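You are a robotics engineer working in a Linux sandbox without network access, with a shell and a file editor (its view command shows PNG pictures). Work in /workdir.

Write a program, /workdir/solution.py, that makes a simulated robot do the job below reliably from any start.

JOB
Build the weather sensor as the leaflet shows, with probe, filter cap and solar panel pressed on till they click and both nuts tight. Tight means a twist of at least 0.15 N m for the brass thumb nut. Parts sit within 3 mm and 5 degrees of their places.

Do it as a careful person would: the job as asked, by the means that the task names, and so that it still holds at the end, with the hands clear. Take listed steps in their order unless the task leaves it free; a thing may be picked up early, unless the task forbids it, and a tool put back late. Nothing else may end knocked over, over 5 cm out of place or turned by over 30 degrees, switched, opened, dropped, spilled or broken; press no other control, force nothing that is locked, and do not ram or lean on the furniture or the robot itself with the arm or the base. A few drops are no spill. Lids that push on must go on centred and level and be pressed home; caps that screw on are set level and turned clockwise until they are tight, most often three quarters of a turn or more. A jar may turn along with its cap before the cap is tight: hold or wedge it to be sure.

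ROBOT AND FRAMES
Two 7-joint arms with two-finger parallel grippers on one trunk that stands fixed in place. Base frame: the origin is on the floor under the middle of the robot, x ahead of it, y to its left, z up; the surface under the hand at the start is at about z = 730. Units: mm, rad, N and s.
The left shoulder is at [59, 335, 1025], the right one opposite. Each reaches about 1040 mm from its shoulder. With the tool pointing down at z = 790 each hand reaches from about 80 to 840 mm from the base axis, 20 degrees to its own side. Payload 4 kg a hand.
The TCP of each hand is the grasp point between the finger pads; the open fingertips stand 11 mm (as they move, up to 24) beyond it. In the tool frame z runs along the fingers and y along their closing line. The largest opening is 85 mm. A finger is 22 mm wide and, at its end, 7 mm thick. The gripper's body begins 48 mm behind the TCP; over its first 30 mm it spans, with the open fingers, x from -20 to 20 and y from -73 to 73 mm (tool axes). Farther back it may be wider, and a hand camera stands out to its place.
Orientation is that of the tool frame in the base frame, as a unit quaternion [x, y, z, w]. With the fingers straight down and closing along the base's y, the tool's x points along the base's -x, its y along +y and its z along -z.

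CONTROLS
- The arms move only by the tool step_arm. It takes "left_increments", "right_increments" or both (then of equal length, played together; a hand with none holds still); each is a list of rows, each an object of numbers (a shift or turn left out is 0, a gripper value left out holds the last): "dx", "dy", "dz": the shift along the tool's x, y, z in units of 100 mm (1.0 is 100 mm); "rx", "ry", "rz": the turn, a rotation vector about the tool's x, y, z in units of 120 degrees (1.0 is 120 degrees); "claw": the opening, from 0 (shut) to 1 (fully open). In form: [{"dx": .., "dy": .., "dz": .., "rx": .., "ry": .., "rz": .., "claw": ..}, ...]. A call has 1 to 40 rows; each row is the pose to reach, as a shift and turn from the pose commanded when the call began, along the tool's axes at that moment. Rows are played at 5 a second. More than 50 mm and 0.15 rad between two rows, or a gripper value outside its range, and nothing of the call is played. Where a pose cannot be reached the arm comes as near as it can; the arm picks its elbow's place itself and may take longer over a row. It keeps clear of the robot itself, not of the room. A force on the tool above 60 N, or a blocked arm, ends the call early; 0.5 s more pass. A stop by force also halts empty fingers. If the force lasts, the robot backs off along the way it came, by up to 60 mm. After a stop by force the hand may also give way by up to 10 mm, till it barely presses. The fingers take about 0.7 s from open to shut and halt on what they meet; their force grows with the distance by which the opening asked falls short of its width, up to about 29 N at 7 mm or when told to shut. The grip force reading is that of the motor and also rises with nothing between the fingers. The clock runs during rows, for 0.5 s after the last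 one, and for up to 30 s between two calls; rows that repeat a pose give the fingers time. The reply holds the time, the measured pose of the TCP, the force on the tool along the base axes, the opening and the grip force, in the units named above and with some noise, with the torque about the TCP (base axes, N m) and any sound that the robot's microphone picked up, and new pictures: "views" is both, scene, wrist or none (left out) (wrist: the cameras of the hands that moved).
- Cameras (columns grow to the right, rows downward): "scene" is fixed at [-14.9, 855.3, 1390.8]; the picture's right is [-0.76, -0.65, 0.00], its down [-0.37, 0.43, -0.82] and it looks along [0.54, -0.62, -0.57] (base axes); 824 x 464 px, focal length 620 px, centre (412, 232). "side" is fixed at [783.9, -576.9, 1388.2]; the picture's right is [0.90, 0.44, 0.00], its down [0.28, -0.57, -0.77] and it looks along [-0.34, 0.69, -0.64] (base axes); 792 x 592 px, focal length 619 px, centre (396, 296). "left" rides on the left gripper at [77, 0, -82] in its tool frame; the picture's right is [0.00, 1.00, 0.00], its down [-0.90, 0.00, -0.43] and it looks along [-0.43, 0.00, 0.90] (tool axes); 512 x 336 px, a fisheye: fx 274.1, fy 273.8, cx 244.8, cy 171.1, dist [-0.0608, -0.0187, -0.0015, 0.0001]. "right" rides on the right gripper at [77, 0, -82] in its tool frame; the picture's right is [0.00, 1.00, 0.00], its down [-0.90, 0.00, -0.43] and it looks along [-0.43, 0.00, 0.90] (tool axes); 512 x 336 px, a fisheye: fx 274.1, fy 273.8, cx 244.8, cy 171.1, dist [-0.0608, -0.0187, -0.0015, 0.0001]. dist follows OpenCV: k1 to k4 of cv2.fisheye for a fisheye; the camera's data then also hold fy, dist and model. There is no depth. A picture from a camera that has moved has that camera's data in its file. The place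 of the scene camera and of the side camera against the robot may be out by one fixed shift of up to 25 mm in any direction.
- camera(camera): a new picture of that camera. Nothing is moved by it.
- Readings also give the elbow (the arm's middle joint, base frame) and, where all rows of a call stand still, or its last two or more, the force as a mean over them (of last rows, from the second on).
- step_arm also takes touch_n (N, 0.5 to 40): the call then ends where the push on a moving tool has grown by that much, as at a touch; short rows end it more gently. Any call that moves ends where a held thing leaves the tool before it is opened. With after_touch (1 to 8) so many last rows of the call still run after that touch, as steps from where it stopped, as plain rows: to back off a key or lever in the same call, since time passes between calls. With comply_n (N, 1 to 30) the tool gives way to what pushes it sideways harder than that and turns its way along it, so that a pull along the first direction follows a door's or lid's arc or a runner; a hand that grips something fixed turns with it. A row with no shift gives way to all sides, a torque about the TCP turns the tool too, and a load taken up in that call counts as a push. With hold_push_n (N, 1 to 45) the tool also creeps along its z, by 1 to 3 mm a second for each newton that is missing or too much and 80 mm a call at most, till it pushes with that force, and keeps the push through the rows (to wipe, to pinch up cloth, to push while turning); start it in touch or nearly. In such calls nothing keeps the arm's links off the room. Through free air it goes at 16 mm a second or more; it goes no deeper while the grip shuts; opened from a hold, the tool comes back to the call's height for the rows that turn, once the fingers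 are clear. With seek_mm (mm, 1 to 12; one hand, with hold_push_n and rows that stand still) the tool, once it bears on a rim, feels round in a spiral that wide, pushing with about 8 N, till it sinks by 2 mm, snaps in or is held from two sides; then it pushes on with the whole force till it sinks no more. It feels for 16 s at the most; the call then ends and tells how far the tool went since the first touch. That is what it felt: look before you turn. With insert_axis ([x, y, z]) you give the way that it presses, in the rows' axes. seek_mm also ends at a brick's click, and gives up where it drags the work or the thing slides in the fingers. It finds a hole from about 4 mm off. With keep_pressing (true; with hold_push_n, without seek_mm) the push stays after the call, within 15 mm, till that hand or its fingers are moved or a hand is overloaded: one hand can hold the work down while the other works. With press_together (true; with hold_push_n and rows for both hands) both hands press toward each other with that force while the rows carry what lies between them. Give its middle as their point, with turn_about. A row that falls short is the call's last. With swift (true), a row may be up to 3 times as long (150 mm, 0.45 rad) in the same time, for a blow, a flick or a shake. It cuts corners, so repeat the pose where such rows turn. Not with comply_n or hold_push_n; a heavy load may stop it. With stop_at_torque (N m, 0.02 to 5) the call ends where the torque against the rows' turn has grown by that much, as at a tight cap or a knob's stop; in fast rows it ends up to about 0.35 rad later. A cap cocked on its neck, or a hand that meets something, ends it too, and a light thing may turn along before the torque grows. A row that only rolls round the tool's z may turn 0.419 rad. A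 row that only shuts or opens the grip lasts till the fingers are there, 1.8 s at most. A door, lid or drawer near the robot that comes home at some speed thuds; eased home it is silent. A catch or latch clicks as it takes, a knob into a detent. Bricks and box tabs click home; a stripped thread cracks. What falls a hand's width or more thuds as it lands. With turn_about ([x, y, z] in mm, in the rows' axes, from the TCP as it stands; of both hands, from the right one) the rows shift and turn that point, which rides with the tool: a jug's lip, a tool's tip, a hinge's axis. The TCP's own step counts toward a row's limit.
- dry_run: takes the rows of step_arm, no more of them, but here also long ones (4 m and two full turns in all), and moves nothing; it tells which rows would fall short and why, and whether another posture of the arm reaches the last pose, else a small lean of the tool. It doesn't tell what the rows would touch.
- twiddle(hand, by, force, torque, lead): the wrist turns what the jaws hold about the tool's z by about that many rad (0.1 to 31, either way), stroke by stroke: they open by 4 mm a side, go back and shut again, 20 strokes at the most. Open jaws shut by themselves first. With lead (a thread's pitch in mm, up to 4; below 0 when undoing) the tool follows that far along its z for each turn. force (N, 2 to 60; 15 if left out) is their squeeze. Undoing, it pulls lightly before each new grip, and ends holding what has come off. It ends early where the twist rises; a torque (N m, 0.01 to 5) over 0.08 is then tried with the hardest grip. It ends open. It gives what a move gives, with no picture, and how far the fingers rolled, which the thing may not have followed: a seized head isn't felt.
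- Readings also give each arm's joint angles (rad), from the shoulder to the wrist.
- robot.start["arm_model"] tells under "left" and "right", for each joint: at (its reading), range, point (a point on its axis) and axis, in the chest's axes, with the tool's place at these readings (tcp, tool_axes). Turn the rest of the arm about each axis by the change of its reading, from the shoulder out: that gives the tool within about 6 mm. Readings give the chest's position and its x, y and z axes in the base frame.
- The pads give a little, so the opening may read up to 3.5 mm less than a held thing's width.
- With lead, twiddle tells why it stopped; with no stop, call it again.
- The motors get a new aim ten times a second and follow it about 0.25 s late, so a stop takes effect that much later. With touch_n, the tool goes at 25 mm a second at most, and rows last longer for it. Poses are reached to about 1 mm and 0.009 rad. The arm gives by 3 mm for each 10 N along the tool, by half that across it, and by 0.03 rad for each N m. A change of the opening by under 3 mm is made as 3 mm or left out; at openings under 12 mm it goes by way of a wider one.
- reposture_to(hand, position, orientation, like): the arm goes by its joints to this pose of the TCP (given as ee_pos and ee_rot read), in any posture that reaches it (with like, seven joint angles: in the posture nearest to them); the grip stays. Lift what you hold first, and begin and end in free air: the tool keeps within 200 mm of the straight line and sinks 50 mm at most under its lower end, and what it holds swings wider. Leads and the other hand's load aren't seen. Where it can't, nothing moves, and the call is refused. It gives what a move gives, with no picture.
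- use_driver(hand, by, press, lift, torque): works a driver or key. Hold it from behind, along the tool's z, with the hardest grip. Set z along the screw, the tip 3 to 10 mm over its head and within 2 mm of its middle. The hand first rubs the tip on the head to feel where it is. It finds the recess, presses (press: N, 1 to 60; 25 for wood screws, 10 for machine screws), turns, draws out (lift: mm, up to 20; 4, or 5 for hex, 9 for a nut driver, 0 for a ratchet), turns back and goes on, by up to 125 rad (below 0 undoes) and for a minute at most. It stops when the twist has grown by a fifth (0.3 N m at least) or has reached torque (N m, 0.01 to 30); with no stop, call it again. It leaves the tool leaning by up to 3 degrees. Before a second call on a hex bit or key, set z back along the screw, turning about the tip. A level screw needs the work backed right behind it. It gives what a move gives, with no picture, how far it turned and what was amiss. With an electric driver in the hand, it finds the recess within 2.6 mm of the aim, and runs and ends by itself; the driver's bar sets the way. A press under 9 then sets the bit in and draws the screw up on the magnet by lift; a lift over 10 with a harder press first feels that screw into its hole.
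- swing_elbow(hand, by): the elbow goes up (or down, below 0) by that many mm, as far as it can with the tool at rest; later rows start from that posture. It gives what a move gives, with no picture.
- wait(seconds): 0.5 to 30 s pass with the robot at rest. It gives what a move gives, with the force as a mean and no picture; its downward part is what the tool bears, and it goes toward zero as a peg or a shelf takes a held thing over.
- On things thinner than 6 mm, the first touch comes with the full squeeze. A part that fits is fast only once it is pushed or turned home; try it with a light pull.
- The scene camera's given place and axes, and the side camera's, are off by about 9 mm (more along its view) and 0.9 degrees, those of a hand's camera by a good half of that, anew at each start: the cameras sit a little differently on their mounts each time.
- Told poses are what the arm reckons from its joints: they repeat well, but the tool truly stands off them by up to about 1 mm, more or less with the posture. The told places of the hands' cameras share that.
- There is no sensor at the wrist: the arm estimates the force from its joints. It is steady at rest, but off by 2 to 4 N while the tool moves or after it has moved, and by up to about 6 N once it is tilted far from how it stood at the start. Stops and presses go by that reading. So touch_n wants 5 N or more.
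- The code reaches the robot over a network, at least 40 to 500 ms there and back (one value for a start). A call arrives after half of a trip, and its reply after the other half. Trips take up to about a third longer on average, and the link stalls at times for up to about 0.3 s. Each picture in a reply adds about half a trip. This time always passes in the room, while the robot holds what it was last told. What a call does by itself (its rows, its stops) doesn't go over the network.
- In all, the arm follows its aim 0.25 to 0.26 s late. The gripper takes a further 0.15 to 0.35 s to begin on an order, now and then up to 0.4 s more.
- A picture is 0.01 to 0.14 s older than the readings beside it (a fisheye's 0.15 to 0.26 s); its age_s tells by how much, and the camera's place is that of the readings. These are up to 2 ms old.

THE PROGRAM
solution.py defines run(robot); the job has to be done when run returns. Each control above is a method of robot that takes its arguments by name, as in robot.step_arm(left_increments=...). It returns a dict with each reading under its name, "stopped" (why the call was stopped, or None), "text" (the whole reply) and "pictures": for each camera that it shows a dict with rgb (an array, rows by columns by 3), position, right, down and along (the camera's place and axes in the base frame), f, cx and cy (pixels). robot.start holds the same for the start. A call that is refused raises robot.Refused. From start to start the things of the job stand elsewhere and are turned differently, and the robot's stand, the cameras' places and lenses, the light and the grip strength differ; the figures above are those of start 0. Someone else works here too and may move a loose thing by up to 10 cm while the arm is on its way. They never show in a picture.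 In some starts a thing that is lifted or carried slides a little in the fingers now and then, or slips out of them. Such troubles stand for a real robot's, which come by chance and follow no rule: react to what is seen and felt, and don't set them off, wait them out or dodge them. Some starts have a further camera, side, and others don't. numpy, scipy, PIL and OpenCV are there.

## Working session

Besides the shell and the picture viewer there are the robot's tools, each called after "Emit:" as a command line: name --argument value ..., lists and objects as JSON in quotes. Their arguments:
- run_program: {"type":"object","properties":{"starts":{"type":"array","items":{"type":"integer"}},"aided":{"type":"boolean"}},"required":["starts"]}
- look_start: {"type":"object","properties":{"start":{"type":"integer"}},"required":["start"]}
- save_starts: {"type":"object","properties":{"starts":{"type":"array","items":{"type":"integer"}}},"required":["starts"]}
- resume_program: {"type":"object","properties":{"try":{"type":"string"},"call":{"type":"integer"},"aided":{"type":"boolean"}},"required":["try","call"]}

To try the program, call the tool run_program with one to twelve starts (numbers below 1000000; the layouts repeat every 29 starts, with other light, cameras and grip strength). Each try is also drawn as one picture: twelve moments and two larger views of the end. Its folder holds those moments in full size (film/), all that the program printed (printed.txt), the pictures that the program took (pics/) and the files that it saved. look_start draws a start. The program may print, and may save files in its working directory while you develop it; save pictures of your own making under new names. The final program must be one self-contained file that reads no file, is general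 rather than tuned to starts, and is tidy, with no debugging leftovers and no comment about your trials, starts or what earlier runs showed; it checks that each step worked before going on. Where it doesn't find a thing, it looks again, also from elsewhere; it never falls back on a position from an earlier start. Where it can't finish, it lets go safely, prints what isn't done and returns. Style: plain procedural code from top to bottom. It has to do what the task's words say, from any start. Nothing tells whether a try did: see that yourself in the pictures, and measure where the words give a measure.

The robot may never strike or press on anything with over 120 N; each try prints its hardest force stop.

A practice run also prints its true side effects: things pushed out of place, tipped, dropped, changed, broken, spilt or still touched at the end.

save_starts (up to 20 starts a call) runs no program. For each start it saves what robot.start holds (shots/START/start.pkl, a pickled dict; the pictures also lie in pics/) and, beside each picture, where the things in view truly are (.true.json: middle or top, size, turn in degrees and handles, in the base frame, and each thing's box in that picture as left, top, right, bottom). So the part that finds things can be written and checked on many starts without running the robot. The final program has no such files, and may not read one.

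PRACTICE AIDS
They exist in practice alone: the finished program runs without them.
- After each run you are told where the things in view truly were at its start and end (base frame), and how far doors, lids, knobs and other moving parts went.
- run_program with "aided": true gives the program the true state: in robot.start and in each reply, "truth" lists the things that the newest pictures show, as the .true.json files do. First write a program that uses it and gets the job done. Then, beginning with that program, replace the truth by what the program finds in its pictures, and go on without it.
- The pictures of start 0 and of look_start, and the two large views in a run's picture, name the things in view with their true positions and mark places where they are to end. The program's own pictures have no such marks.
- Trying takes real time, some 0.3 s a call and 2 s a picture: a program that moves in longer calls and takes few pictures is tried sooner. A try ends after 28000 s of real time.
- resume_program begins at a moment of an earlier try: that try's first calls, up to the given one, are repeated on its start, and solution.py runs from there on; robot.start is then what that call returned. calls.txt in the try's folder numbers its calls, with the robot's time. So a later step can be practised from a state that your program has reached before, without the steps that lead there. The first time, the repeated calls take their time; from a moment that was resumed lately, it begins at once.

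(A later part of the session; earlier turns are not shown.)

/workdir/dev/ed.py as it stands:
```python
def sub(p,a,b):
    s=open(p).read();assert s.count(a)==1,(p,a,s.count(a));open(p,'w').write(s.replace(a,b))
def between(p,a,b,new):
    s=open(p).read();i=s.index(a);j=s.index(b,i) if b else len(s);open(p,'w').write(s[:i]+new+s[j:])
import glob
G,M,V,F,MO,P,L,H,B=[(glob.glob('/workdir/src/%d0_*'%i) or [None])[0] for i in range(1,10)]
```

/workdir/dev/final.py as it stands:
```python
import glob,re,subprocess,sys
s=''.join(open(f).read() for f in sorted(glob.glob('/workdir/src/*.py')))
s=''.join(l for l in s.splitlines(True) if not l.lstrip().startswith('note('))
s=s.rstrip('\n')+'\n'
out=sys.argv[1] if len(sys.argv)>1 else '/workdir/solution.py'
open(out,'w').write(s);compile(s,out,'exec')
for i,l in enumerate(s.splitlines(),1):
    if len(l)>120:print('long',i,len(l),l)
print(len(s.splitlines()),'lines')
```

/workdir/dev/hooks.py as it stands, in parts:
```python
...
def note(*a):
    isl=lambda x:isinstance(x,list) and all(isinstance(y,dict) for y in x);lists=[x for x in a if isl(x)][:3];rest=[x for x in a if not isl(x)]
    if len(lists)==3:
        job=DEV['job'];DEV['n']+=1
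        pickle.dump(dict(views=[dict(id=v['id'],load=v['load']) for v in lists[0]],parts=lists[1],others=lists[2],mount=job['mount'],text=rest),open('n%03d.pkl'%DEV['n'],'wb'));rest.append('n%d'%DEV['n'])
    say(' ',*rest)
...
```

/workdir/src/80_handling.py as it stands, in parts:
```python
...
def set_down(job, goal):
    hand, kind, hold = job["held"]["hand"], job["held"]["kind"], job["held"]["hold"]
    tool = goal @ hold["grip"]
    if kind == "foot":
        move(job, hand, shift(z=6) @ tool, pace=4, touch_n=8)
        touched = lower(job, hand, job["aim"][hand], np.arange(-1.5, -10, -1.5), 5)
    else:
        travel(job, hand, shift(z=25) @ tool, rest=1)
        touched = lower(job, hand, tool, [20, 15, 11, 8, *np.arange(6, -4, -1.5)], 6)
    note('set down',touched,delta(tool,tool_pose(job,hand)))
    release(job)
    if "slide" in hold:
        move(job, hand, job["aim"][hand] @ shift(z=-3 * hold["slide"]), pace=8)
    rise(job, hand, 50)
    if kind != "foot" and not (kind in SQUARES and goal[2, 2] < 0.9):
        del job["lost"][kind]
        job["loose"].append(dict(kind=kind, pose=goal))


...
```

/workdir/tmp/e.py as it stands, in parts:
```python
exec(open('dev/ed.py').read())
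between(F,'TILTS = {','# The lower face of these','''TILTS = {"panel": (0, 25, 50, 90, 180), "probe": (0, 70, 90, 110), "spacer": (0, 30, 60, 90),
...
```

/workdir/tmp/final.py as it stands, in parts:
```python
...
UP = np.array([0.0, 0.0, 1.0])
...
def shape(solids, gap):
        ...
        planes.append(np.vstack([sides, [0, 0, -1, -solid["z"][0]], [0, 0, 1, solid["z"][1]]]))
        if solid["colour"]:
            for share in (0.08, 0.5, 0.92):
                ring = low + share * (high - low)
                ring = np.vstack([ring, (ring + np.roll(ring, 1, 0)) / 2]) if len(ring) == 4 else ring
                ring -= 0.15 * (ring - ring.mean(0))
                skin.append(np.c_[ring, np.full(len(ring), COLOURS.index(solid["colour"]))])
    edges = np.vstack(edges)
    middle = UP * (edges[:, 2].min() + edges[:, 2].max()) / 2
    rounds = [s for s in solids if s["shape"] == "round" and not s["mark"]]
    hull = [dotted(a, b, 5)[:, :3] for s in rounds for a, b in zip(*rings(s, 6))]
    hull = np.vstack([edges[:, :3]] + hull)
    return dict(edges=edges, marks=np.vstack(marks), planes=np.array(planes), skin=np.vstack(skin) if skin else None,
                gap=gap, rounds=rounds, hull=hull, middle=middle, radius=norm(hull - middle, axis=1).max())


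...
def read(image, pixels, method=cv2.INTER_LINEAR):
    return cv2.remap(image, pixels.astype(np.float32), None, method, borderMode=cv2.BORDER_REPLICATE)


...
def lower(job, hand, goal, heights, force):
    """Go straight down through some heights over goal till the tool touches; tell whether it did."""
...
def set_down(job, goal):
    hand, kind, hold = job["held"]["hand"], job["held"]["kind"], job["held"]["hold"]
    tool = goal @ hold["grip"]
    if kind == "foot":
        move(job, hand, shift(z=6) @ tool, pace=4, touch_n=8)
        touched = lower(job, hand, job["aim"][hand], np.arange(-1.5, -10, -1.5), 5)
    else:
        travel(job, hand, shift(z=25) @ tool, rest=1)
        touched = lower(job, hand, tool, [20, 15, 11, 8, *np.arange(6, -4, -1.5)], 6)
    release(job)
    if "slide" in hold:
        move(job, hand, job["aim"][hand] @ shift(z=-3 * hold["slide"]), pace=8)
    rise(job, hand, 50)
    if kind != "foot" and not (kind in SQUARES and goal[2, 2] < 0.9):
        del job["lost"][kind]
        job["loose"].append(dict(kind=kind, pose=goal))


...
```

```bash
cd /workdir; python - <<'E'
exec(open('dev/ed.py').read())
sub(H,'        touched = lower(job, hand, job["aim"][hand], np.arange(-1.5','        lower(job, hand, job["aim"][hand], np.arange(-1.5')
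sub(H,'        touched = lower(job, hand, tool, [20','        lower(job, hand, tool, [20')
sub(H,"note('set down',touched,","note('set down',")
sub(M,'''    middle = UP * (edges''','''    centre = UP * (edges''')
sub(M,'middle=middle, radius=norm(hull - middle, axis=1)','middle=centre, radius=norm(hull - centre, axis=1)')
E
python dev/final.py; python dev/lint.py; cp solution.py tmp/solution_022.py; rm -rf tmp/src_022; cp -r src tmp/src_022; df -h /workdir | tail -1
```

```text
1699 lines
unused top set()
/dev/vda        252G  6.0G   76G   8% /
```

Emit:
run_program --starts '[201,202,203,204,205,206,207,208,209,210,211,212]'

```text
start 201: the program ran to its end; ended at 467 s after 143 calls; force stops 0; side effects: none; picture: runs/022_start201/film.png
truly, at the start (base frame, mm): shield foot middle [663.0, 35.0, 794.0], turned -90.0 degrees; louvre plate middle [663.0, 210.0, 752.0], turned -87.0 degrees; louvre spacer middle [535.0, -43.0, 739.0], turned 149.0 degrees; louvre spacer middle [677.0, -67.0, 750.0], turned -104.0 degrees; louvre plate middle [670.0, 443.0, 751.0], turned 19.0 degrees; louvre spacer middle [534.0, -261.0, 736.0], turned -90.0 degrees; louvre spacer middle [827.0, -177.0, 750.0], turned 116.0 degrees; louvre plate middle [803.0, 285.0, 752.0], turned -85.0 degrees; louvre spacer middle [562.0, 105.0, 750.0], turned -162.0 degrees; louvre spacer middle [644.0, -246.0, 750.0], turned -84.0 degrees; shield roof middle [804.0, -65.0, 754.0], turned -93.0 degrees; humidity probe middle [522.0, 182.0, 752.0], turned -78.0 degrees; filter cap middle [536.0, -93.0, 740.0], turned 56.0 degrees; brass thumb nut middle [601.0, -264.0, 748.0], turned 105.0 degrees; brass thumb nut middle [533.0, -162.0, 737.0], turned 157.0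 degrees; solar panel middle [699.0, -355.0, 752.0], turned 5.0 degrees
truly, at the end (base frame, mm): shield foot middle [663.0, 35.0, 794.0], turned -90.0 degrees; louvre plate middle [662.0, 270.0, 752.0], turned -87.0 degrees; louvre spacer middle [535.0, -43.0, 739.0], turned 149.0 degrees; louvre spacer middle [677.0, -67.0, 750.0], turned -104.0 degrees; louvre plate middle [670.0, 443.0, 751.0], turned 19.0 degrees; louvre spacer middle [534.0, -261.0, 736.0], turned -90.0 degrees; louvre spacer middle [827.0, -177.0, 750.0], turned 116.0 degrees; louvre plate middle [803.0, 285.0, 752.0], turned -85.0 degrees; louvre spacer middle [562.0, 105.0, 750.0], turned -162.0 degrees; louvre spacer middle [644.0, -246.0, 750.0], turned -84.0 degrees; shield roof middle [642.0, -150.0, 754.0], turned -60.0 degrees; humidity probe middle [694.0, 58.0, 760.0], turned -26.0 degrees; filter cap middle [536.0, -93.0, 740.0], turned 56.0 degrees; brass thumb nut middle [601.0, -264.0, 748.0], turned 105.0 degrees; brass thumb nut middle [533.0, -162.0, 737.0], turned 157.0 degrees; solar panel middle [699.0, -355.0, 752.0], turned 5.0 degrees
Trying again: a move was stopped: stopped in row 3 (left hand): the held thing left the tool; the commanded pose is now the measured one.
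Trying again: there is no way to take the probe.
Trying again: the fingers shut to 0 mm on the plate.
Trying again: there is no way to take the probe.
Trying again: there is no way to take the probe.
Trying again: there is no way to take the probe.
Trying again: there is no way to take the probe.
Trying again: there is no way to take the probe.
Trying again: there is no way to take the probe.
Stopped, as too much went wrong. Not done: probe, cap, plate, spacer, spacer, plate, spacer, spacer, plate, spacer, spacer, roof, nut, nut, panel.

start 202: the program ran to its end; ended at 1568 s after 571 calls; force stops 0; side effects: none; picture: runs/022_start202/film.png
truly, at the start (base frame, mm): shield foot middle [663.0, 85.0, 794.0], turned -90.0 degrees; louvre plate middle [663.0, 260.0, 752.0], turned -87.0 degrees; louvre spacer middle [562.0, 10.0, 750.0], turned 75.0 degrees; louvre spacer middle [864.0, -104.0, 750.0], turned 118.0 degrees; louvre plate middle [592.0, 446.0, 752.0], turned -144.0 degrees; louvre spacer middle [584.0, -76.0, 750.0], turned 86.0 degrees; louvre spacer middle [681.0, -6.0, 750.0], turned 147.0 degrees; louvre plate middle [811.0, 311.0, 752.0], turned -173.0 degrees; louvre spacer middle [549.0, 108.0, 736.0], turned -89.0 degrees; louvre spacer middle [532.0, -215.0, 736.0], turned 93.0 degrees; shield roof middle [774.0, -107.0, 754.0], turned 87.0 degrees; humidity probe middle [526.0, 221.0, 738.0], turned -90.0 degrees; filter cap middle [629.0, -222.0, 751.0], turned 170.0 degrees; brass thumb nut middle [590.0, -139.0, 748.0], turned 48.0 degrees; brass thumb nut middle [524.0, 29.0, 737.0], turned 129.0 degrees; solar panel middle [768.0, -240.0, 752.0], turned -71.0 degrees
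truly, at the end (base frame, mm): shield foot middle [662.0, 84.0, 794.0], turned -101.0 degrees; louvre plate middle [663.0, 84.0, 771.0], turned -100.0 degrees; louvre spacer middle [669.0, 117.0, 782.0], turned 60.0 degrees; louvre spacer middle [656.0, 50.0, 823.0], turned 74.0 degrees; louvre plate middle [663.0, 83.0, 812.0], turned 80.0 degrees; louvre spacer middle [656.0, 50.0, 803.0], turned 69.0 degrees; louvre spacer middle [656.0, 50.0, 782.0], turned 134.0 degrees; louvre plate middle [663.0, 84.0, 792.0], turned 79.0 degrees; louvre spacer middle [669.0, 117.0, 803.0], turned 115.0 degrees; louvre spacer middle [669.0, 118.0, 823.0], turned -174.0 degrees; shield roof middle [663.0, 83.0, 834.0], turned 80.0 degrees; humidity probe middle [662.0, 84.0, 774.0], turned -100.0 degrees; filter cap middle [662.0, 84.0, 795.0], turned 164.0 degrees; brass thumb nut middle [668.0, 117.0, 842.0], turned 169.0 degrees; brass thumb nut middle [656.0, 50.0, 842.0], turned -142.0 degrees; solar panel middle [663.0, 83.0, 846.0], turned -100.0 degrees
Trying again: the foot is not where it was.
Trying again: the panel is not where it was.
The weather sensor is built.

start 203: the program ran to its end; ended at 1203 s after 458 calls; force stops 0; side effects: none; picture: runs/022_start203/film.png
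truly, at the start (base frame, mm): shield foot middle [563.0, 135.0, 794.0], turned -90.0 degrees; louvre plate middle [563.0, 310.0, 752.0], turned -87.0 degrees; louvre spacer middle [538.0, 213.0, 750.0], turned -7.0 degrees; louvre spacer middle [590.0, -32.0, 750.0], turned -105.0 degrees; louvre plate middle [540.0, 551.0, 750.0], turned 122.0 degrees; louvre spacer middle [459.0, 50.0, 750.0], turned -67.0 degrees; louvre spacer middle [577.0, 31.0, 750.0], turned 77.0 degrees; louvre plate middle [703.0, 385.0, 752.0], turned -85.0 degrees; louvre spacer middle [526.0, -60.0, 750.0], turned -141.0 degrees; louvre spacer middle [485.0, 102.0, 750.0], turned 155.0 degrees; shield roof middle [703.0, 35.0, 754.0], turned -93.0 degrees; humidity probe middle [446.0, 277.0, 752.0], turned 63.0 degrees; filter cap middle [463.0, -178.0, 751.0], turned -101.0 degrees; brass thumb nut middle [493.0, -143.0, 748.0], turned 175.0 degrees; brass thumb nut middle [616.0, -100.0, 748.0], turned -96.0 degrees; solar panel middle [805.0, -133.0, 744.0], turned -40.0 degrees
truly, at the end (base frame, mm): shield foot middle [563.0, 136.0, 794.0], turned -92.0 degrees; louvre plate middle [564.0, 136.0, 771.0], turned -92.0 degrees; louvre spacer middle [562.0, 101.0, 782.0], turned -12.0 degrees; louvre spacer middle [562.0, 102.0, 823.0], turned -104.0 degrees; louvre plate middle [564.0, 135.0, 812.0], turned 88.0 degrees; louvre spacer middle [564.0, 169.0, 803.0], turned -68.0 degrees; louvre spacer middle [562.0, 101.0, 803.0], turned 87.0 degrees; louvre plate middle [563.0, 135.0, 792.0], turned -92.0 degrees; louvre spacer middle [564.0, 170.0, 823.0], turned -139.0 degrees; louvre spacer middle [564.0, 169.0, 782.0], turned 115.0 degrees; shield roof middle [563.0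, 136.0, 834.0], turned -92.0 degrees; humidity probe middle [563.0, 136.0, 774.0], turned 88.0 degrees; filter cap middle [563.0, 136.0, 795.0], turned -102.0 degrees; brass thumb nut middle [564.0, 170.0, 842.0], turned -39.0 degrees; brass thumb nut middle [562.0, 102.0, 842.0], turned -17.0 degrees; solar panel middle [563.0, 136.0, 846.0], turned -92.0 degrees
Trying again: a move was stopped: stopped in row 3 (left hand): the held thing left the tool; the commanded pose is now the measured one.
Trying again: a move was stopped: stopped in row 3 (right hand): the held thing left the tool; the commanded pose is now the measured one.
The weather sensor is built.

start 204: the program ran to its end; ended at 1801 s after 609 calls; force stops 0; side effects: none; picture: runs/022_start204/film.png
truly, at the start (base frame, mm): shield foot middle [613.0, 35.0, 794.0], turned -90.0 degrees; louvre plate middle [613.0, 210.0, 752.0], turned -87.0 degrees; louvre spacer middle [494.0, 59.0, 739.0], turned 53.0 degrees; louvre spacer middle [718.0, 165.0, 750.0], turned 12.0 degrees; louvre plate middle [569.0, 446.0, 751.0], turned 34.0 degrees; louvre spacer middle [547.0, -243.0, 750.0], turned 112.0 degrees; louvre spacer middle [691.0, 165.0, 750.0], turned 96.0 degrees; louvre plate middle [753.0, 285.0, 752.0], turned -85.0 degrees; louvre spacer middle [500.0, -199.0, 739.0], turned 7.0 degrees; louvre spacer middle [467.0, -25.0, 739.0], turned -143.0 degrees; shield roof middle [754.0, -65.0, 754.0], turned -93.0 degrees; humidity probe middle [516.0, 219.0, 763.0], turned 26.0 degrees; filter cap middle [486.0, 109.0, 738.0], turned -88.0 degrees; brass thumb nut middle [661.0, -267.0, 748.0], turned -81.0 degrees; brass thumb nut middle [526.0, -283.0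, 748.0], turned -153.0 degrees; solar panel middle [713.0, -240.0, 752.0], turned -5.0 degrees
truly, at the end (base frame, mm): shield foot middle [613.0, 33.0, 794.0], turned -92.0 degrees; louvre plate middle [614.0, 33.0, 771.0], turned -92.0 degrees; louvre spacer middle [613.0, -1.0, 782.0], turned 2.0 degrees; louvre spacer middle [614.0, 67.0, 803.0], turned 13.0 degrees; louvre plate middle [614.0, 33.0, 812.0], turned -91.0 degrees; louvre spacer middle [615.0, 67.0, 823.0], turned 110.0 degrees; louvre spacer middle [614.0, 67.0, 782.0], turned 61.0 degrees; louvre plate middle [613.0, 33.0, 792.0], turned -91.0 degrees; louvre spacer middle [613.0, 0.0, 823.0], turned 8.0 degrees; louvre spacer middle [613.0, -1.0, 803.0], turned -141.0 degrees; shield roof middle [614.0, 34.0, 834.0], turned -92.0 degrees; humidity probe middle [613.0, 33.0, 774.0], turned -92.0 degrees; filter cap middle [613.0, 33.0, 795.0], turned -171.0 degrees; brass thumb nut middle [612.0, -1.0, 842.0], turned -13.0 degrees; brass thumb nut middle [395.0, -115.0, 741.0], turned -10.0 degrees; solar panel middle [713.0, -240.0, 752.0], turned -5.0 degrees
Trying again: a move was stopped: stopped (right hand): the held thing left the tool; the commanded pose is now the measured one.
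Stopped, as no nut was found. Not done: nut, panel.

start 205: the program ran to its end; ended at 1265 s after 489 calls; force stops 0; side effects: none; picture: runs/022_start205/film.png
truly, at the start (base frame, mm): shield foot middle [563.0, 85.0, 794.0], turned -90.0 degrees; louvre plate middle [663.0, 256.0, 752.0], turned -25.0 degrees; louvre spacer middle [408.0, 81.0, 739.0], turned -147.0 degrees; louvre spacer middle [655.0, 160.0, 750.0], turned 33.0 degrees; louvre plate middle [488.0, 368.0, 752.0], turned 5.0 degrees; louvre spacer middle [480.0, 148.0, 750.0], turned 132.0 degrees; louvre spacer middle [576.0, -108.0, 750.0], turned -57.0 degrees; louvre plate middle [686.0, 453.0, 752.0], turned -2.0 degrees; louvre spacer middle [465.0, -135.0, 750.0], turned -2.0 degrees; louvre spacer middle [492.0, -234.0, 750.0], turned -107.0 degrees; shield roof middle [704.0, -15.0, 754.0], turned -93.0 degrees; humidity probe middle [446.0, 284.0, 752.0], turned -159.0 degrees; filter cap middle [572.0, -183.0, 751.0], turned -61.0 degrees; brass thumb nut middle [432.0, -117.0, 737.0], turned 84.0 degrees; brass thumb nut middle [614.0, -210.0, 748.0], turned -90.0 degrees; solar panel middle [743.0, -221.0, 752.0], turned -146.0 degrees
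truly, at the end (base frame, mm): shield foot middle [563.0, 85.0, 794.0], turned -92.0 degrees; louvre plate middle [563.0, 86.0, 771.0], turned -92.0 degrees; louvre spacer middle [562.0, 50.0, 803.0], turned -150.0 degrees; louvre spacer middle [565.0, 119.0, 782.0], turned 29.0 degrees; louvre plate middle [564.0, 84.0, 792.0], turned -92.0 degrees; louvre spacer middle [562.0, 51.0, 782.0], turned 133.0 degrees; louvre spacer middle [565.0, 118.0, 803.0], turned -61.0 degrees; louvre plate middle [564.0, 85.0, 812.0], turned -92.0 degrees; louvre spacer middle [562.0, 51.0, 823.0], turned -8.0 degrees; louvre spacer middle [565.0, 119.0, 823.0], turned -114.0 degrees; shield roof middle [563.0, 85.0, 834.0], turned -93.0 degrees; humidity probe middle [563.0, 85.0, 774.0], turned 88.0 degrees; filter cap middle [563.0, 85.0, 795.0], turned -65.0 degrees; brass thumb nut middle [562.0, 51.0, 842.0], turned 162.0 degrees; brass thumb nut middle [565.0, 119.0, 842.0], turned 72.0 degrees; solar panel middle [563.0, 85.0, 846.0], turned 87.0 degrees
Trying again: the fingers shut to 0 mm on the cap.
The weather sensor is built.

start 206: the program ran to its end; ended at 1299 s after 489 calls; force stops 0; side effects: none; picture: runs/022_start206/film.png
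truly, at the start (base frame, mm): shield foot middle [717.0, 157.0, 794.0], turned -44.0 degrees; louvre plate middle [613.0, 310.0, 752.0], turned -87.0 degrees; louvre spacer middle [667.0, -123.0, 750.0], turned -40.0 degrees; louvre spacer middle [662.0, 36.0, 750.0], turned 11.0 degrees; louvre plate middle [599.0, 551.0, 750.0], turned 11.0 degrees; louvre spacer middle [484.0, 119.0, 739.0], turned -15.0 degrees; louvre spacer middle [650.0, -11.0, 750.0], turned 170.0 degrees; louvre plate middle [753.0, 385.0, 752.0], turned -85.0 degrees; louvre spacer middle [467.0, 10.0, 739.0], turned -108.0 degrees; louvre spacer middle [496.0, 70.0, 739.0], turned 75.0 degrees; shield roof middle [755.0, -10.0, 754.0], turned -177.0 degrees; humidity probe middle [489.0, 332.0, 752.0], turned 47.0 degrees; filter cap middle [653.0, -199.0, 751.0], turned 16.0 degrees; brass thumb nut middle [575.0, -182.0, 748.0], turned -123.0 degrees; brass thumb nut middle [511.0, -62.0, 748.0], turned -124.0 degrees; solar panel middle [729.0, -189.0, 752.0], turned -171.0 degrees
truly, at the end (base frame, mm): shield foot middle [688.0, 160.0, 794.0], turned -43.0 degrees; louvre plate middle [689.0, 159.0, 771.0], turned -43.0 degrees; louvre spacer middle [664.0, 183.0, 823.0], turned -29.0 degrees; louvre spacer middle [714.0, 136.0, 782.0], turned 17.0 degrees; louvre plate middle [688.0, 159.0, 812.0], turned -43.0 degrees; louvre spacer middle [714.0, 136.0, 803.0], turned -14.0 degrees; louvre spacer middle [664.0, 182.0, 782.0], turned 167.0 degrees; louvre plate middle [688.0, 160.0, 792.0], turned -43.0 degrees; louvre spacer middle [714.0, 136.0, 823.0], turned -101.0 degrees; louvre spacer middle [664.0, 182.0, 803.0], turned 86.0 degrees; shield roof middle [689.0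, 160.0, 834.0], turned 137.0 degrees; humidity probe middle [688.0, 160.0, 774.0], turned -43.0 degrees; filter cap middle [688.0, 160.0, 795.0], turned 18.0 degrees; brass thumb nut middle [663.0, 183.0, 842.0], turned 18.0 degrees; brass thumb nut middle [713.0, 137.0, 842.0], turned 17.0 degrees; solar panel middle [689.0, 160.0, 846.0], turned 136.0 degrees
The weather sensor is built.

start 207: the program ran to its end; ended at 1325 s after 449 calls; force stops 0; side effects: none; picture: runs/022_start207/film.png
truly, at the start (base frame, mm): shield foot middle [563.0, 185.0, 794.0], turned -90.0 degrees; louvre plate middle [563.0, 360.0, 752.0], turned -87.0 degrees; louvre spacer middle [471.0, 123.0, 750.0], turned -154.0 degrees; louvre spacer middle [646.0, 188.0, 750.0], turned 82.0 degrees; louvre plate middle [465.0, 512.0, 752.0], turned 97.0 degrees; louvre spacer middle [561.0, 85.0, 750.0], turned 67.0 degrees; louvre spacer middle [565.0, 36.0, 750.0], turned -72.0 degrees; louvre plate middle [678.0, 553.0, 752.0], turned 160.0 degrees; louvre spacer middle [524.0, 36.0, 750.0], turned 116.0 degrees; louvre spacer middle [526.0, -75.0, 750.0], turned 110.0 degrees; shield roof middle [700.0, 27.0, 754.0], turned 2.0 degrees; humidity probe middle [436.0, 294.0, 752.0], turned 125.0 degrees; filter cap middle [432.0, 76.0, 740.0], turned -21.0 degrees; brass thumb nut middle [487.0, -103.0, 748.0], turned 26.0 degrees; brass thumb nut middle [446.0, -105.0, 737.0], turned -167.0 degrees; solar panel middle [741.0, -146.0, 752.0], turned 116.0 degrees
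truly, at the end (base frame, mm): shield foot middle [554.0, 183.0, 794.0], turned -118.0 degrees; louvre plate middle [555.0, 182.0, 771.0], turned -118.0 degrees; louvre spacer middle [538.0, 152.0, 803.0], turned 174.0 degrees; louvre spacer middle [538.0, 152.0, 782.0], turned 23.0 degrees; louvre plate middle [555.0, 183.0, 792.0], turned 62.0 degrees; louvre spacer middle [571.0, 212.0, 782.0], turned 33.0 degrees; louvre spacer middle [570.0, 212.0, 803.0], turned -87.0 degrees; louvre plate middle [554.0, 182.0, 812.0], turned 62.0 degrees; louvre spacer middle [538.0, 152.0, 823.0], turned 88.0 degrees; louvre spacer middle [570.0, 213.0, 823.0], turned 108.0 degrees; shield roof middle [554.0, 183.0, 834.0], turned -119.0 degrees; humidity probe middle [554.0, 183.0, 774.0], turned -119.0 degrees; filter cap middle [554.0, 183.0, 795.0], turned -54.0 degrees; brass thumb nut middle [538.0, 153.0, 842.0], turned 149.0 degrees; brass thumb nut middle [570.0, 212.0, 842.0], turned 60.0 degrees; solar panel middle [554.0, 183.0, 846.0], turned 61.0 degrees
Trying again: a move was stopped: stopped in row 15 (left hand): the held thing left the tool; the commanded pose is now the measured one.
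Trying again: the foot is not where it was.
The weather sensor is built.

start 208: the program ran to its end; ended at 1182 s after 453 calls; force stops 0; side effects: none; picture: runs/022_start208/film.png
truly, at the start (base frame, mm): shield foot middle [563.0, 135.0, 794.0], turned -90.0 degrees; louvre plate middle [655.0, 314.0, 752.0], turned 165.0 degrees; louvre spacer middle [434.0, 91.0, 736.0], turned -90.0 degrees; louvre spacer middle [577.0, -81.0, 750.0], turned 141.0 degrees; louvre plate middle [494.0, 442.0, 752.0], turned 103.0 degrees; louvre spacer middle [464.0, -150.0, 750.0], turned 104.0 degrees; louvre spacer middle [760.0, 158.0, 750.0], turned 17.0 degrees; louvre plate middle [700.0, 470.0, 752.0], turned -169.0 degrees; louvre spacer middle [595.0, -126.0, 750.0], turned -22.0 degrees; louvre spacer middle [495.0, -127.0, 750.0], turned 77.0 degrees; shield roof middle [703.0, 35.0, 754.0], turned -93.0 degrees; humidity probe middle [509.0, 272.0, 763.0], turned 91.0 degrees; filter cap middle [450.0, 41.0, 740.0], turned -171.0 degrees; brass thumb nut middle [441.0, -98.0, 737.0], turned 158.0 degrees; brass thumb nut middle [533.0, -149.0, 748.0], turned -102.0 degrees; solar panel middle [750.0, -190.0, 752.0], turned -107.0 degrees
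truly, at the end (base frame, mm): shield foot middle [556.0, 138.0, 794.0], turned -105.0 degrees; louvre plate middle [556.0, 138.0, 771.0], turned 75.0 degrees; louvre spacer middle [547.0, 105.0, 782.0], turned -67.0 degrees; louvre spacer middle [547.0, 105.0, 803.0], turned 124.0 degrees; louvre plate middle [555.0, 138.0, 792.0], turned 76.0 degrees; louvre spacer middle [564.0, 171.0, 823.0], turned 98.0 degrees; louvre spacer middle [564.0, 171.0, 782.0], turned 12.0 degrees; louvre plate middle [556.0, 139.0, 812.0], turned 75.0 degrees; louvre spacer middle [564.0, 171.0, 803.0], turned -41.0 degrees; louvre spacer middle [547.0, 105.0, 823.0], turned 53.0 degrees; shield roof middle [555.0, 138.0, 834.0], turned -105.0 degrees; humidity probe middle [556.0, 138.0, 774.0], turned 74.0 degrees; filter cap middle [556.0, 138.0, 795.0], turned 174.0 degrees; brass thumb nut middle [547.0, 105.0, 842.0], turned -157.0 degrees; brass thumb nut middle [564.0, 171.0, 842.0], turned 66.0 degrees; solar panel middle [555.0, 138.0, 846.0], turned -105.0 degrees
Trying again: the foot is not where it was.
The weather sensor is built.

start 209: the program ran to its end; ended at 1777 s after 593 calls; force stops 0; side effects: none; picture: runs/022_start209/film.png
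truly, at the start (base frame, mm): shield foot middle [613.0, 135.0, 794.0], turned -90.0 degrees; louvre plate middle [613.0, 310.0, 752.0], turned -87.0 degrees; louvre spacer middle [490.0, -17.0, 739.0], turned -146.0 degrees; louvre spacer middle [716.0, -64.0, 750.0], turned -91.0 degrees; louvre plate middle [579.0, 498.0, 752.0], turned -123.0 degrees; louvre spacer middle [549.0, -126.0, 750.0], turned 173.0 degrees; louvre spacer middle [738.0, 237.0, 750.0], turned -54.0 degrees; louvre plate middle [749.0, 491.0, 752.0], turned -21.0 degrees; louvre spacer middle [586.0, -24.0, 750.0], turned 115.0 degrees; louvre spacer middle [500.0, 81.0, 739.0], turned -13.0 degrees; shield roof middle [753.0, 35.0, 754.0], turned -93.0 degrees; humidity probe middle [485.0, 316.0, 738.0], turned -90.0 degrees; filter cap middle [529.0, 176.0, 751.0], turned 21.0 degrees; brass thumb nut middle [494.0, -75.0, 737.0], turned -45.0 degrees; brass thumb nut middle [629.0, -103.0, 748.0], turned -114.0 degrees; solar panel middle [792.0, -172.0, 752.0], turned 51.0 degrees
truly, at the end (base frame, mm): shield foot middle [610.0, 139.0, 794.0], turned -105.0 degrees; louvre plate middle [610.0, 139.0, 771.0], turned -105.0 degrees; louvre spacer middle [618.0, 171.0, 803.0], turned -158.0 degrees; louvre spacer middle [601.0, 106.0, 823.0], turned -120.0 degrees; louvre plate middle [609.0, 138.0, 792.0], turned -105.0 degrees; louvre spacer middle [618.0, 172.0, 823.0], turned 163.0 degrees; louvre spacer middle [601.0, 106.0, 803.0], turned -68.0 degrees; louvre plate middle [610.0, 138.0, 812.0], turned -104.0 degrees; louvre spacer middle [618.0, 172.0, 782.0], turned 103.0 degrees; louvre spacer middle [601.0, 106.0, 782.0], turned -30.0 degrees; shield roof middle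 [610.0, 139.0, 834.0], turned -105.0 degrees; humidity probe middle [610.0, 139.0, 774.0], turned 74.0 degrees; filter cap middle [610.0, 139.0, 795.0], turned 5.0 degrees; brass thumb nut middle [618.0, 172.0, 842.0], turned 33.0 degrees; brass thumb nut middle [601.0, 106.0, 842.0], turned 12.0 degrees; solar panel middle [610.0, 139.0, 846.0], turned 75.0 degrees
Trying again: the fingers shut to 0 mm on the probe.
Trying again: the probe is not where it was.
Trying again: a move was stopped: stopped in row 3 (left hand): the held thing left the tool; the commanded pose is now the measured one.
Trying again: the nut is not where it was.
Trying again: the foot is not where it was.
The weather sensor is built.

start 210: the program ran to its end; ended at 1289 s after 483 calls; force stops 0; side effects: none; picture: runs/022_start210/film.png
truly, at the start (base frame, mm): shield foot middle [613.0, 185.0, 794.0], turned -90.0 degrees; louvre plate middle [613.0, 360.0, 752.0], turned -87.0 degrees; louvre spacer middle [480.0, 135.0, 739.0], turned 89.0 degrees; louvre spacer middle [696.0, 178.0, 750.0], turned 114.0 degrees; louvre plate middle [553.0, 587.0, 750.0], turned -102.0 degrees; louvre spacer middle [551.0, -100.0, 750.0], turned -139.0 degrees; louvre spacer middle [707.0, 246.0, 750.0], turned 52.0 degrees; louvre plate middle [753.0, 435.0, 752.0], turned -85.0 degrees; louvre spacer middle [549.0, 69.0, 750.0], turned 92.0 degrees; louvre spacer middle [521.0, 132.0, 750.0], turned -166.0 degrees; shield roof middle [753.0, 85.0, 754.0], turned -93.0 degrees; humidity probe middle [481.0, 374.0, 752.0], turned 1.0 degrees; filter cap middle [483.0, 176.0, 740.0], turned -100.0 degrees; brass thumb nut middle [484.0, 37.0, 737.0], turned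 -16.0 degrees; brass thumb nut middle [603.0, -150.0, 748.0], turned -155.0 degrees; solar panel middle [801.0, -136.0, 752.0], turned -161.0 degrees
truly, at the end (base frame, mm): shield foot middle [613.0, 185.0, 794.0], turned -91.0 degrees; louvre plate middle [614.0, 185.0, 771.0], turned -91.0 degrees; louvre spacer middle [613.0, 151.0, 823.0], turned 90.0 degrees; louvre spacer middle [613.0, 151.0, 782.0], turned 86.0 degrees; louvre plate middle [613.0, 185.0, 812.0], turned -91.0 degrees; louvre spacer middle [614.0, 220.0, 823.0], turned -141.0 degrees; louvre spacer middle [613.0, 151.0, 803.0], turned 54.0 degrees; louvre plate middle [614.0, 184.0, 792.0], turned -91.0 degrees; louvre spacer middle [614.0, 219.0, 803.0], turned 95.0 degrees; louvre spacer middle [614.0, 219.0, 782.0], turned -172.0 degrees; shield roof middle [613.0, 186.0, 834.0], turned -92.0 degrees; humidity probe middle [613.0, 185.0, 774.0], turned -91.0 degrees; filter cap middle [613.0, 185.0, 795.0], turned -105.0 degrees; brass thumb nut middle [612.0, 151.0, 842.0], turned 54.0 degrees; brass thumb nut middle [614.0, 219.0, 842.0], turned -17.0 degrees; solar panel middle [613.0, 186.0, 846.0], turned -91.0 degrees
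Trying again: a move was stopped: stopped in row 3 (left hand): the held thing left the tool; the commanded pose is now the measured one.
Trying again: a move was stopped: stopped (left hand): the held thing left the tool; the commanded pose is now the measured one.
The weather sensor is built.

start 211: the program ran to its end; ended at 1181 s after 462 calls; force stops 0; side effects: none; picture: runs/022_start211/film.png
truly, at the start (base frame, mm): shield foot middle [563.0, 85.0, 794.0], turned -90.0 degrees; louvre plate middle [563.0, 260.0, 752.0], turned -87.0 degrees; louvre spacer middle [505.0, -215.0, 750.0], turned 7.0 degrees; louvre spacer middle [710.0, 173.0, 750.0], turned -69.0 degrees; louvre plate middle [563.0, 435.0, 752.0], turned 88.0 degrees; louvre spacer middle [503.0, -4.0, 750.0], turned -93.0 degrees; louvre spacer middle [650.0, 136.0, 750.0], turned 147.0 degrees; louvre plate middle [706.0, 408.0, 752.0], turned -179.0 degrees; louvre spacer middle [507.0, -84.0, 750.0], turned -127.0 degrees; louvre spacer middle [538.0, -221.0, 750.0], turned 109.0 degrees; shield roof middle [711.0, -56.0, 754.0], turned -81.0 degrees; humidity probe middle [483.0, 215.0, 763.0], turned -6.0 degrees; filter cap middle [446.0, 146.0, 740.0], turned -168.0 degrees; brass thumb nut middle [509.0, -177.0, 748.0], turned 159.0 degrees; brass thumb nut middle [445.0, -202.0, 737.0], turned -74.0 degrees; solar panel middle [797.0, -188.0, 747.0], turned 123.0 degrees
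truly, at the end (base frame, mm): shield foot middle [565.0, 81.0, 794.0], turned -93.0 degrees; louvre plate middle [565.0, 82.0, 771.0], turned -93.0 degrees; louvre spacer middle [563.0, 48.0, 823.0], turned 8.0 degrees; louvre spacer middle [563.0, 48.0, 803.0], turned -69.0 degrees; louvre plate middle [565.0, 81.0, 792.0], turned 87.0 degrees; louvre spacer middle [566.0, 116.0, 782.0], turned -84.0 degrees; louvre spacer middle [563.0, 47.0, 782.0], turned 132.0 degrees; louvre plate middle [565.0, 81.0, 812.0], turned 87.0 degrees; louvre spacer middle [566.0, 115.0, 803.0], turned -121.0 degrees; louvre spacer middle [566.0, 116.0, 823.0], turned 111.0 degrees; shield roof middle [565.0, 82.0, 834.0], turned -94.0 degrees; humidity probe middle [565.0, 81.0, 774.0], turned -93.0 degrees; filter cap middle [565.0, 81.0, 795.0], turned -169.0 degrees; brass thumb nut middle [563.0, 48.0, 842.0], turned -116.0 degrees; brass thumb nut middle [566.0, 115.0, 842.0], turned -35.0 degrees; solar panel middle [565.0, 82.0, 846.0], turned 86.0 degrees
The weather sensor is built.

start 212: the program ran to its end; ended at 1376 s after 484 calls; force stops 0; side effects: none; picture: runs/022_start212/film.png
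truly, at the start (base frame, mm): shield foot middle [613.0, 85.0, 794.0], turned -90.0 degrees; louvre plate middle [613.0, 260.0, 752.0], turned -87.0 degrees; louvre spacer middle [554.0, -49.0, 750.0], turned 119.0 degrees; louvre spacer middle [819.0, 147.0, 750.0], turned 83.0 degrees; louvre plate middle [495.0, 425.0, 751.0], turned -122.0 degrees; louvre spacer middle [485.0, -67.0, 739.0], turned 80.0 degrees; louvre spacer middle [740.0, -83.0, 750.0], turned -8.0 degrees; louvre plate middle [753.0, 335.0, 752.0], turned -85.0 degrees; louvre spacer middle [530.0, -209.0, 750.0], turned 123.0 degrees; louvre spacer middle [607.0, -217.0, 750.0], turned -72.0 degrees; shield roof middle [751.0, 11.0, 754.0], turned -93.0 degrees; humidity probe middle [467.0, 230.0, 752.0], turned 58.0 degrees; filter cap middle [531.0, 71.0, 751.0], turned 88.0 degrees; brass thumb nut middle [573.0, -155.0, 748.0], turned -46.0 degrees; brass thumb nut middle [522.0, -128.0, 748.0], turned 10.0 degrees; solar panel middle [679.0, -251.0, 752.0], turned 15.0 degrees
truly, at the end (base frame, mm): shield foot middle [614.0, 85.0, 794.0], turned -91.0 degrees; louvre plate middle [615.0, 85.0, 771.0], turned -91.0 degrees; louvre spacer middle [614.0, 51.0, 782.0], turned 118.0 degrees; louvre spacer middle [614.0, 118.0, 803.0], turned 85.0 degrees; louvre plate middle [614.0, 84.0, 812.0], turned -91.0 degrees; louvre spacer middle [615.0, 119.0, 782.0], turned 64.0 degrees; louvre spacer middle [614.0, 51.0, 803.0], turned -16.0 degrees; louvre plate middle [614.0, 85.0, 792.0], turned -91.0 degrees; louvre spacer middle [615.0, 119.0, 823.0], turned 119.0 degrees; louvre spacer middle [614.0, 51.0, 823.0], turned -72.0 degrees; shield roof middle [615.0, 85.0, 834.0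], turned -91.0 degrees; humidity probe middle [614.0, 85.0, 774.0], turned 88.0 degrees; filter cap middle [614.0, 85.0, 795.0], turned 84.0 degrees; brass thumb nut middle [614.0, 119.0, 842.0], turned 28.0 degrees; brass thumb nut middle [614.0, 51.0, 842.0], turned 159.0 degrees; solar panel middle [615.0, 85.0, 846.0], turned -91.0 degrees
The weather sensor is built.
```

```bash
cd /workdir; ls runs/022_start207 runs/022_start207/pics | head -30; ls runs/022_start207/pics | wc -l; cat dev/nuts.py; sed -n 330,440p runs/022_start207/calls.txt | cut -c1-200
```

```text
runs/022_start207:
calls.txt
film
film.png
pics
printed.txt
solution.py

runs/022_start207/pics:
000_left.json
000_left.png
000_right.json
000_right.png
000_scene.json
000_scene.png
000_side.json
000_side.png
008_right.json
008_right.png
010_right.json
010_right.png
013_right.json
013_right.png
015_right.json
015_right.png
018_right.json
018_right.png
020_right.json
020_right.png
025_left.json
200
exec(open('/workdir/dev/off.py').read())
for run in sorted(glob.glob('runs/'+sys.argv[1])):
    C=calls(run)
    ks=[pickle.load(open('%s/job%02d.pkl'%(run,k),'rb'))[0] for k in (12,13,14)]
    for i in (0,1):
        o='';cmd=0;prev=None;tot=0;job=getjob(run,14);at=carry(job['foot']['pose']@job['foot']['riders'][12+i]['pose'],(0,0,7))
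        for n in range(ks[i]+1,ks[i+1]+1):
            name,k,r=C[n];h='left' if 'left_increments' in k else 'right'
            rows=k.get(h+'_increments',[])
            if len(rows)==40:cmd+=350
            if 'stop_at_torque' in k:
                a=heading(inv(tool_pose(dict(reply=C[n-1][2]),h))@tool_pose(dict(reply=r),h));cmd+=a;o+=' s%.0f'%a
            T=[t for t in r.get('truth',[]) if 'nut' in t['name'] and norm(np.array(t['centre'])-at)<12] if k.get('views') else []
            F=[t for t in r.get('truth',[]) if 'foot' in t['name'] or 'roof' in t['name']]
            if T:
                y=T[0]['yaw']-(F[0]['yaw'] if 'foot' in F[0]['name'] else 0)
                if prev is not None:
                    d=prev-y;d+=360*round((cmd*0.9-d)/360);tot+=d;o+=' [%.0f/%.0f=%.2f f%.0f]'%(d,cmd,tot/360,F[0]['yaw'])
                prev=y;cmd=0
        print(run[-3:],o)
330 935.6 s step_arm
331 937.0 s step_arm
332 938.1 s step_arm
333 939.5 s step_arm
334 942.4 s step_arm
335 947.2 s reposture_to
336 948.7 s step_arm
337 954.1 s reposture_to
338 955.9 s step_arm
339 957.1 s step_arm
340 959.9 s step_arm
341 961.4 s step_arm
342 962.8 s step_arm
343 964.1 s step_arm
344 967.6 s reposture_to
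345 969.0 s step_arm
346 972.0 s step_arm
347 974.7 s step_arm
348 976.3 s step_arm
349 977.9 s step_arm
350 979.6 s step_arm
351 993.8 s reposture_to
352 995.1 s step_arm
353 996.5 s step_arm
354 998.0 s step_arm
355 1015.6 s step_arm
356 1033.5 s step_arm
357 1050.1 s step_arm
358 1051.3 s step_arm
359 1053.4 s reposture_to
360 1054.7 s step_arm
361 1056.1 s step_arm
362 1057.6 s step_arm
363 1074.6 s step_arm
364 1091.5 s step_arm
365 1108.1 s step_arm
366 1109.3 s step_arm
367 1111.4 s reposture_to
368 1112.8 s step_arm
369 1114.1 s step_arm
370 1115.7 s step_arm
371 1118.1 s step_arm
372 1120.9 s step_arm
373 1124.1 s step_arm
374 1126.9 s step_arm
375 1130.2 s step_arm
376 1133.0 s step_arm
377 1136.7 s step_arm
378 1139.7 s step_arm
379 1142.4 s step_arm
380 1146.0 s step_arm
381 1149.0 s step_arm
382 1151.8 s step_arm
383 1155.5 s step_arm
384 1159.2 s step_arm
385 1160.9 s step_arm
386 1162.1 s step_arm
387 1166.3 s reposture_to
388 1167.7 s step_arm
389 1177.0 s step_arm
390 1181.3 s reposture_to
391 1182.9 s step_arm
392 1188.3 s reposture_to
393 1189.3 s step_arm
394 1201.7 s reposture_to
395 1202.8 s step_arm
396 1209.9 s reposture_to
397 1211.8 s step_arm
398 1216.3 s step_arm
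399 1218.1 s step_arm
400 1220.7 s step_arm
401 1222.0 s step_arm
402 1223.9 s step_arm
403 1225.3 s step_arm
404 1227.2 s step_arm
405 1228.5 s step_arm
406 1230.2 s step_arm
407 1231.5 s step_arm
408 1233.8 s reposture_to
409 1235.2 s step_arm
410 1236.8 s step_arm
411 1243.7 s reposture_to
412 1244.7 s step_arm
413 1247.9 s reposture_to
414 1249.7 s step_arm
415 1251.5 s step_arm
416 1253.3 s step_arm
417 1254.5 s step_arm
418 1257.2 s step_arm
419 1259.5 s step_arm
420 1261.0 s step_arm
421 1262.3 s step_arm
422 1264.4 s reposture_to
423 1266.2 s step_arm
424 1269.5 s step_arm
425 1271.1 s step_arm
426 1272.4 s step_arm
427 1274.0 s step_arm
428 1277.0 s reposture_to
429 1278.0 s step_arm
430 1282.0 s reposture_to
431 1283.7 s step_arm
432 1284.8 s step_arm
433 1287.6 s step_arm
434 1289.7 s step_arm
435 1291.0 s step_arm
436 1292.4 s step_arm
437 1297.2 s reposture_to
438 1298.5 s step_arm
439 1300.3 s step_arm
440 1304.1 s step_arm
```

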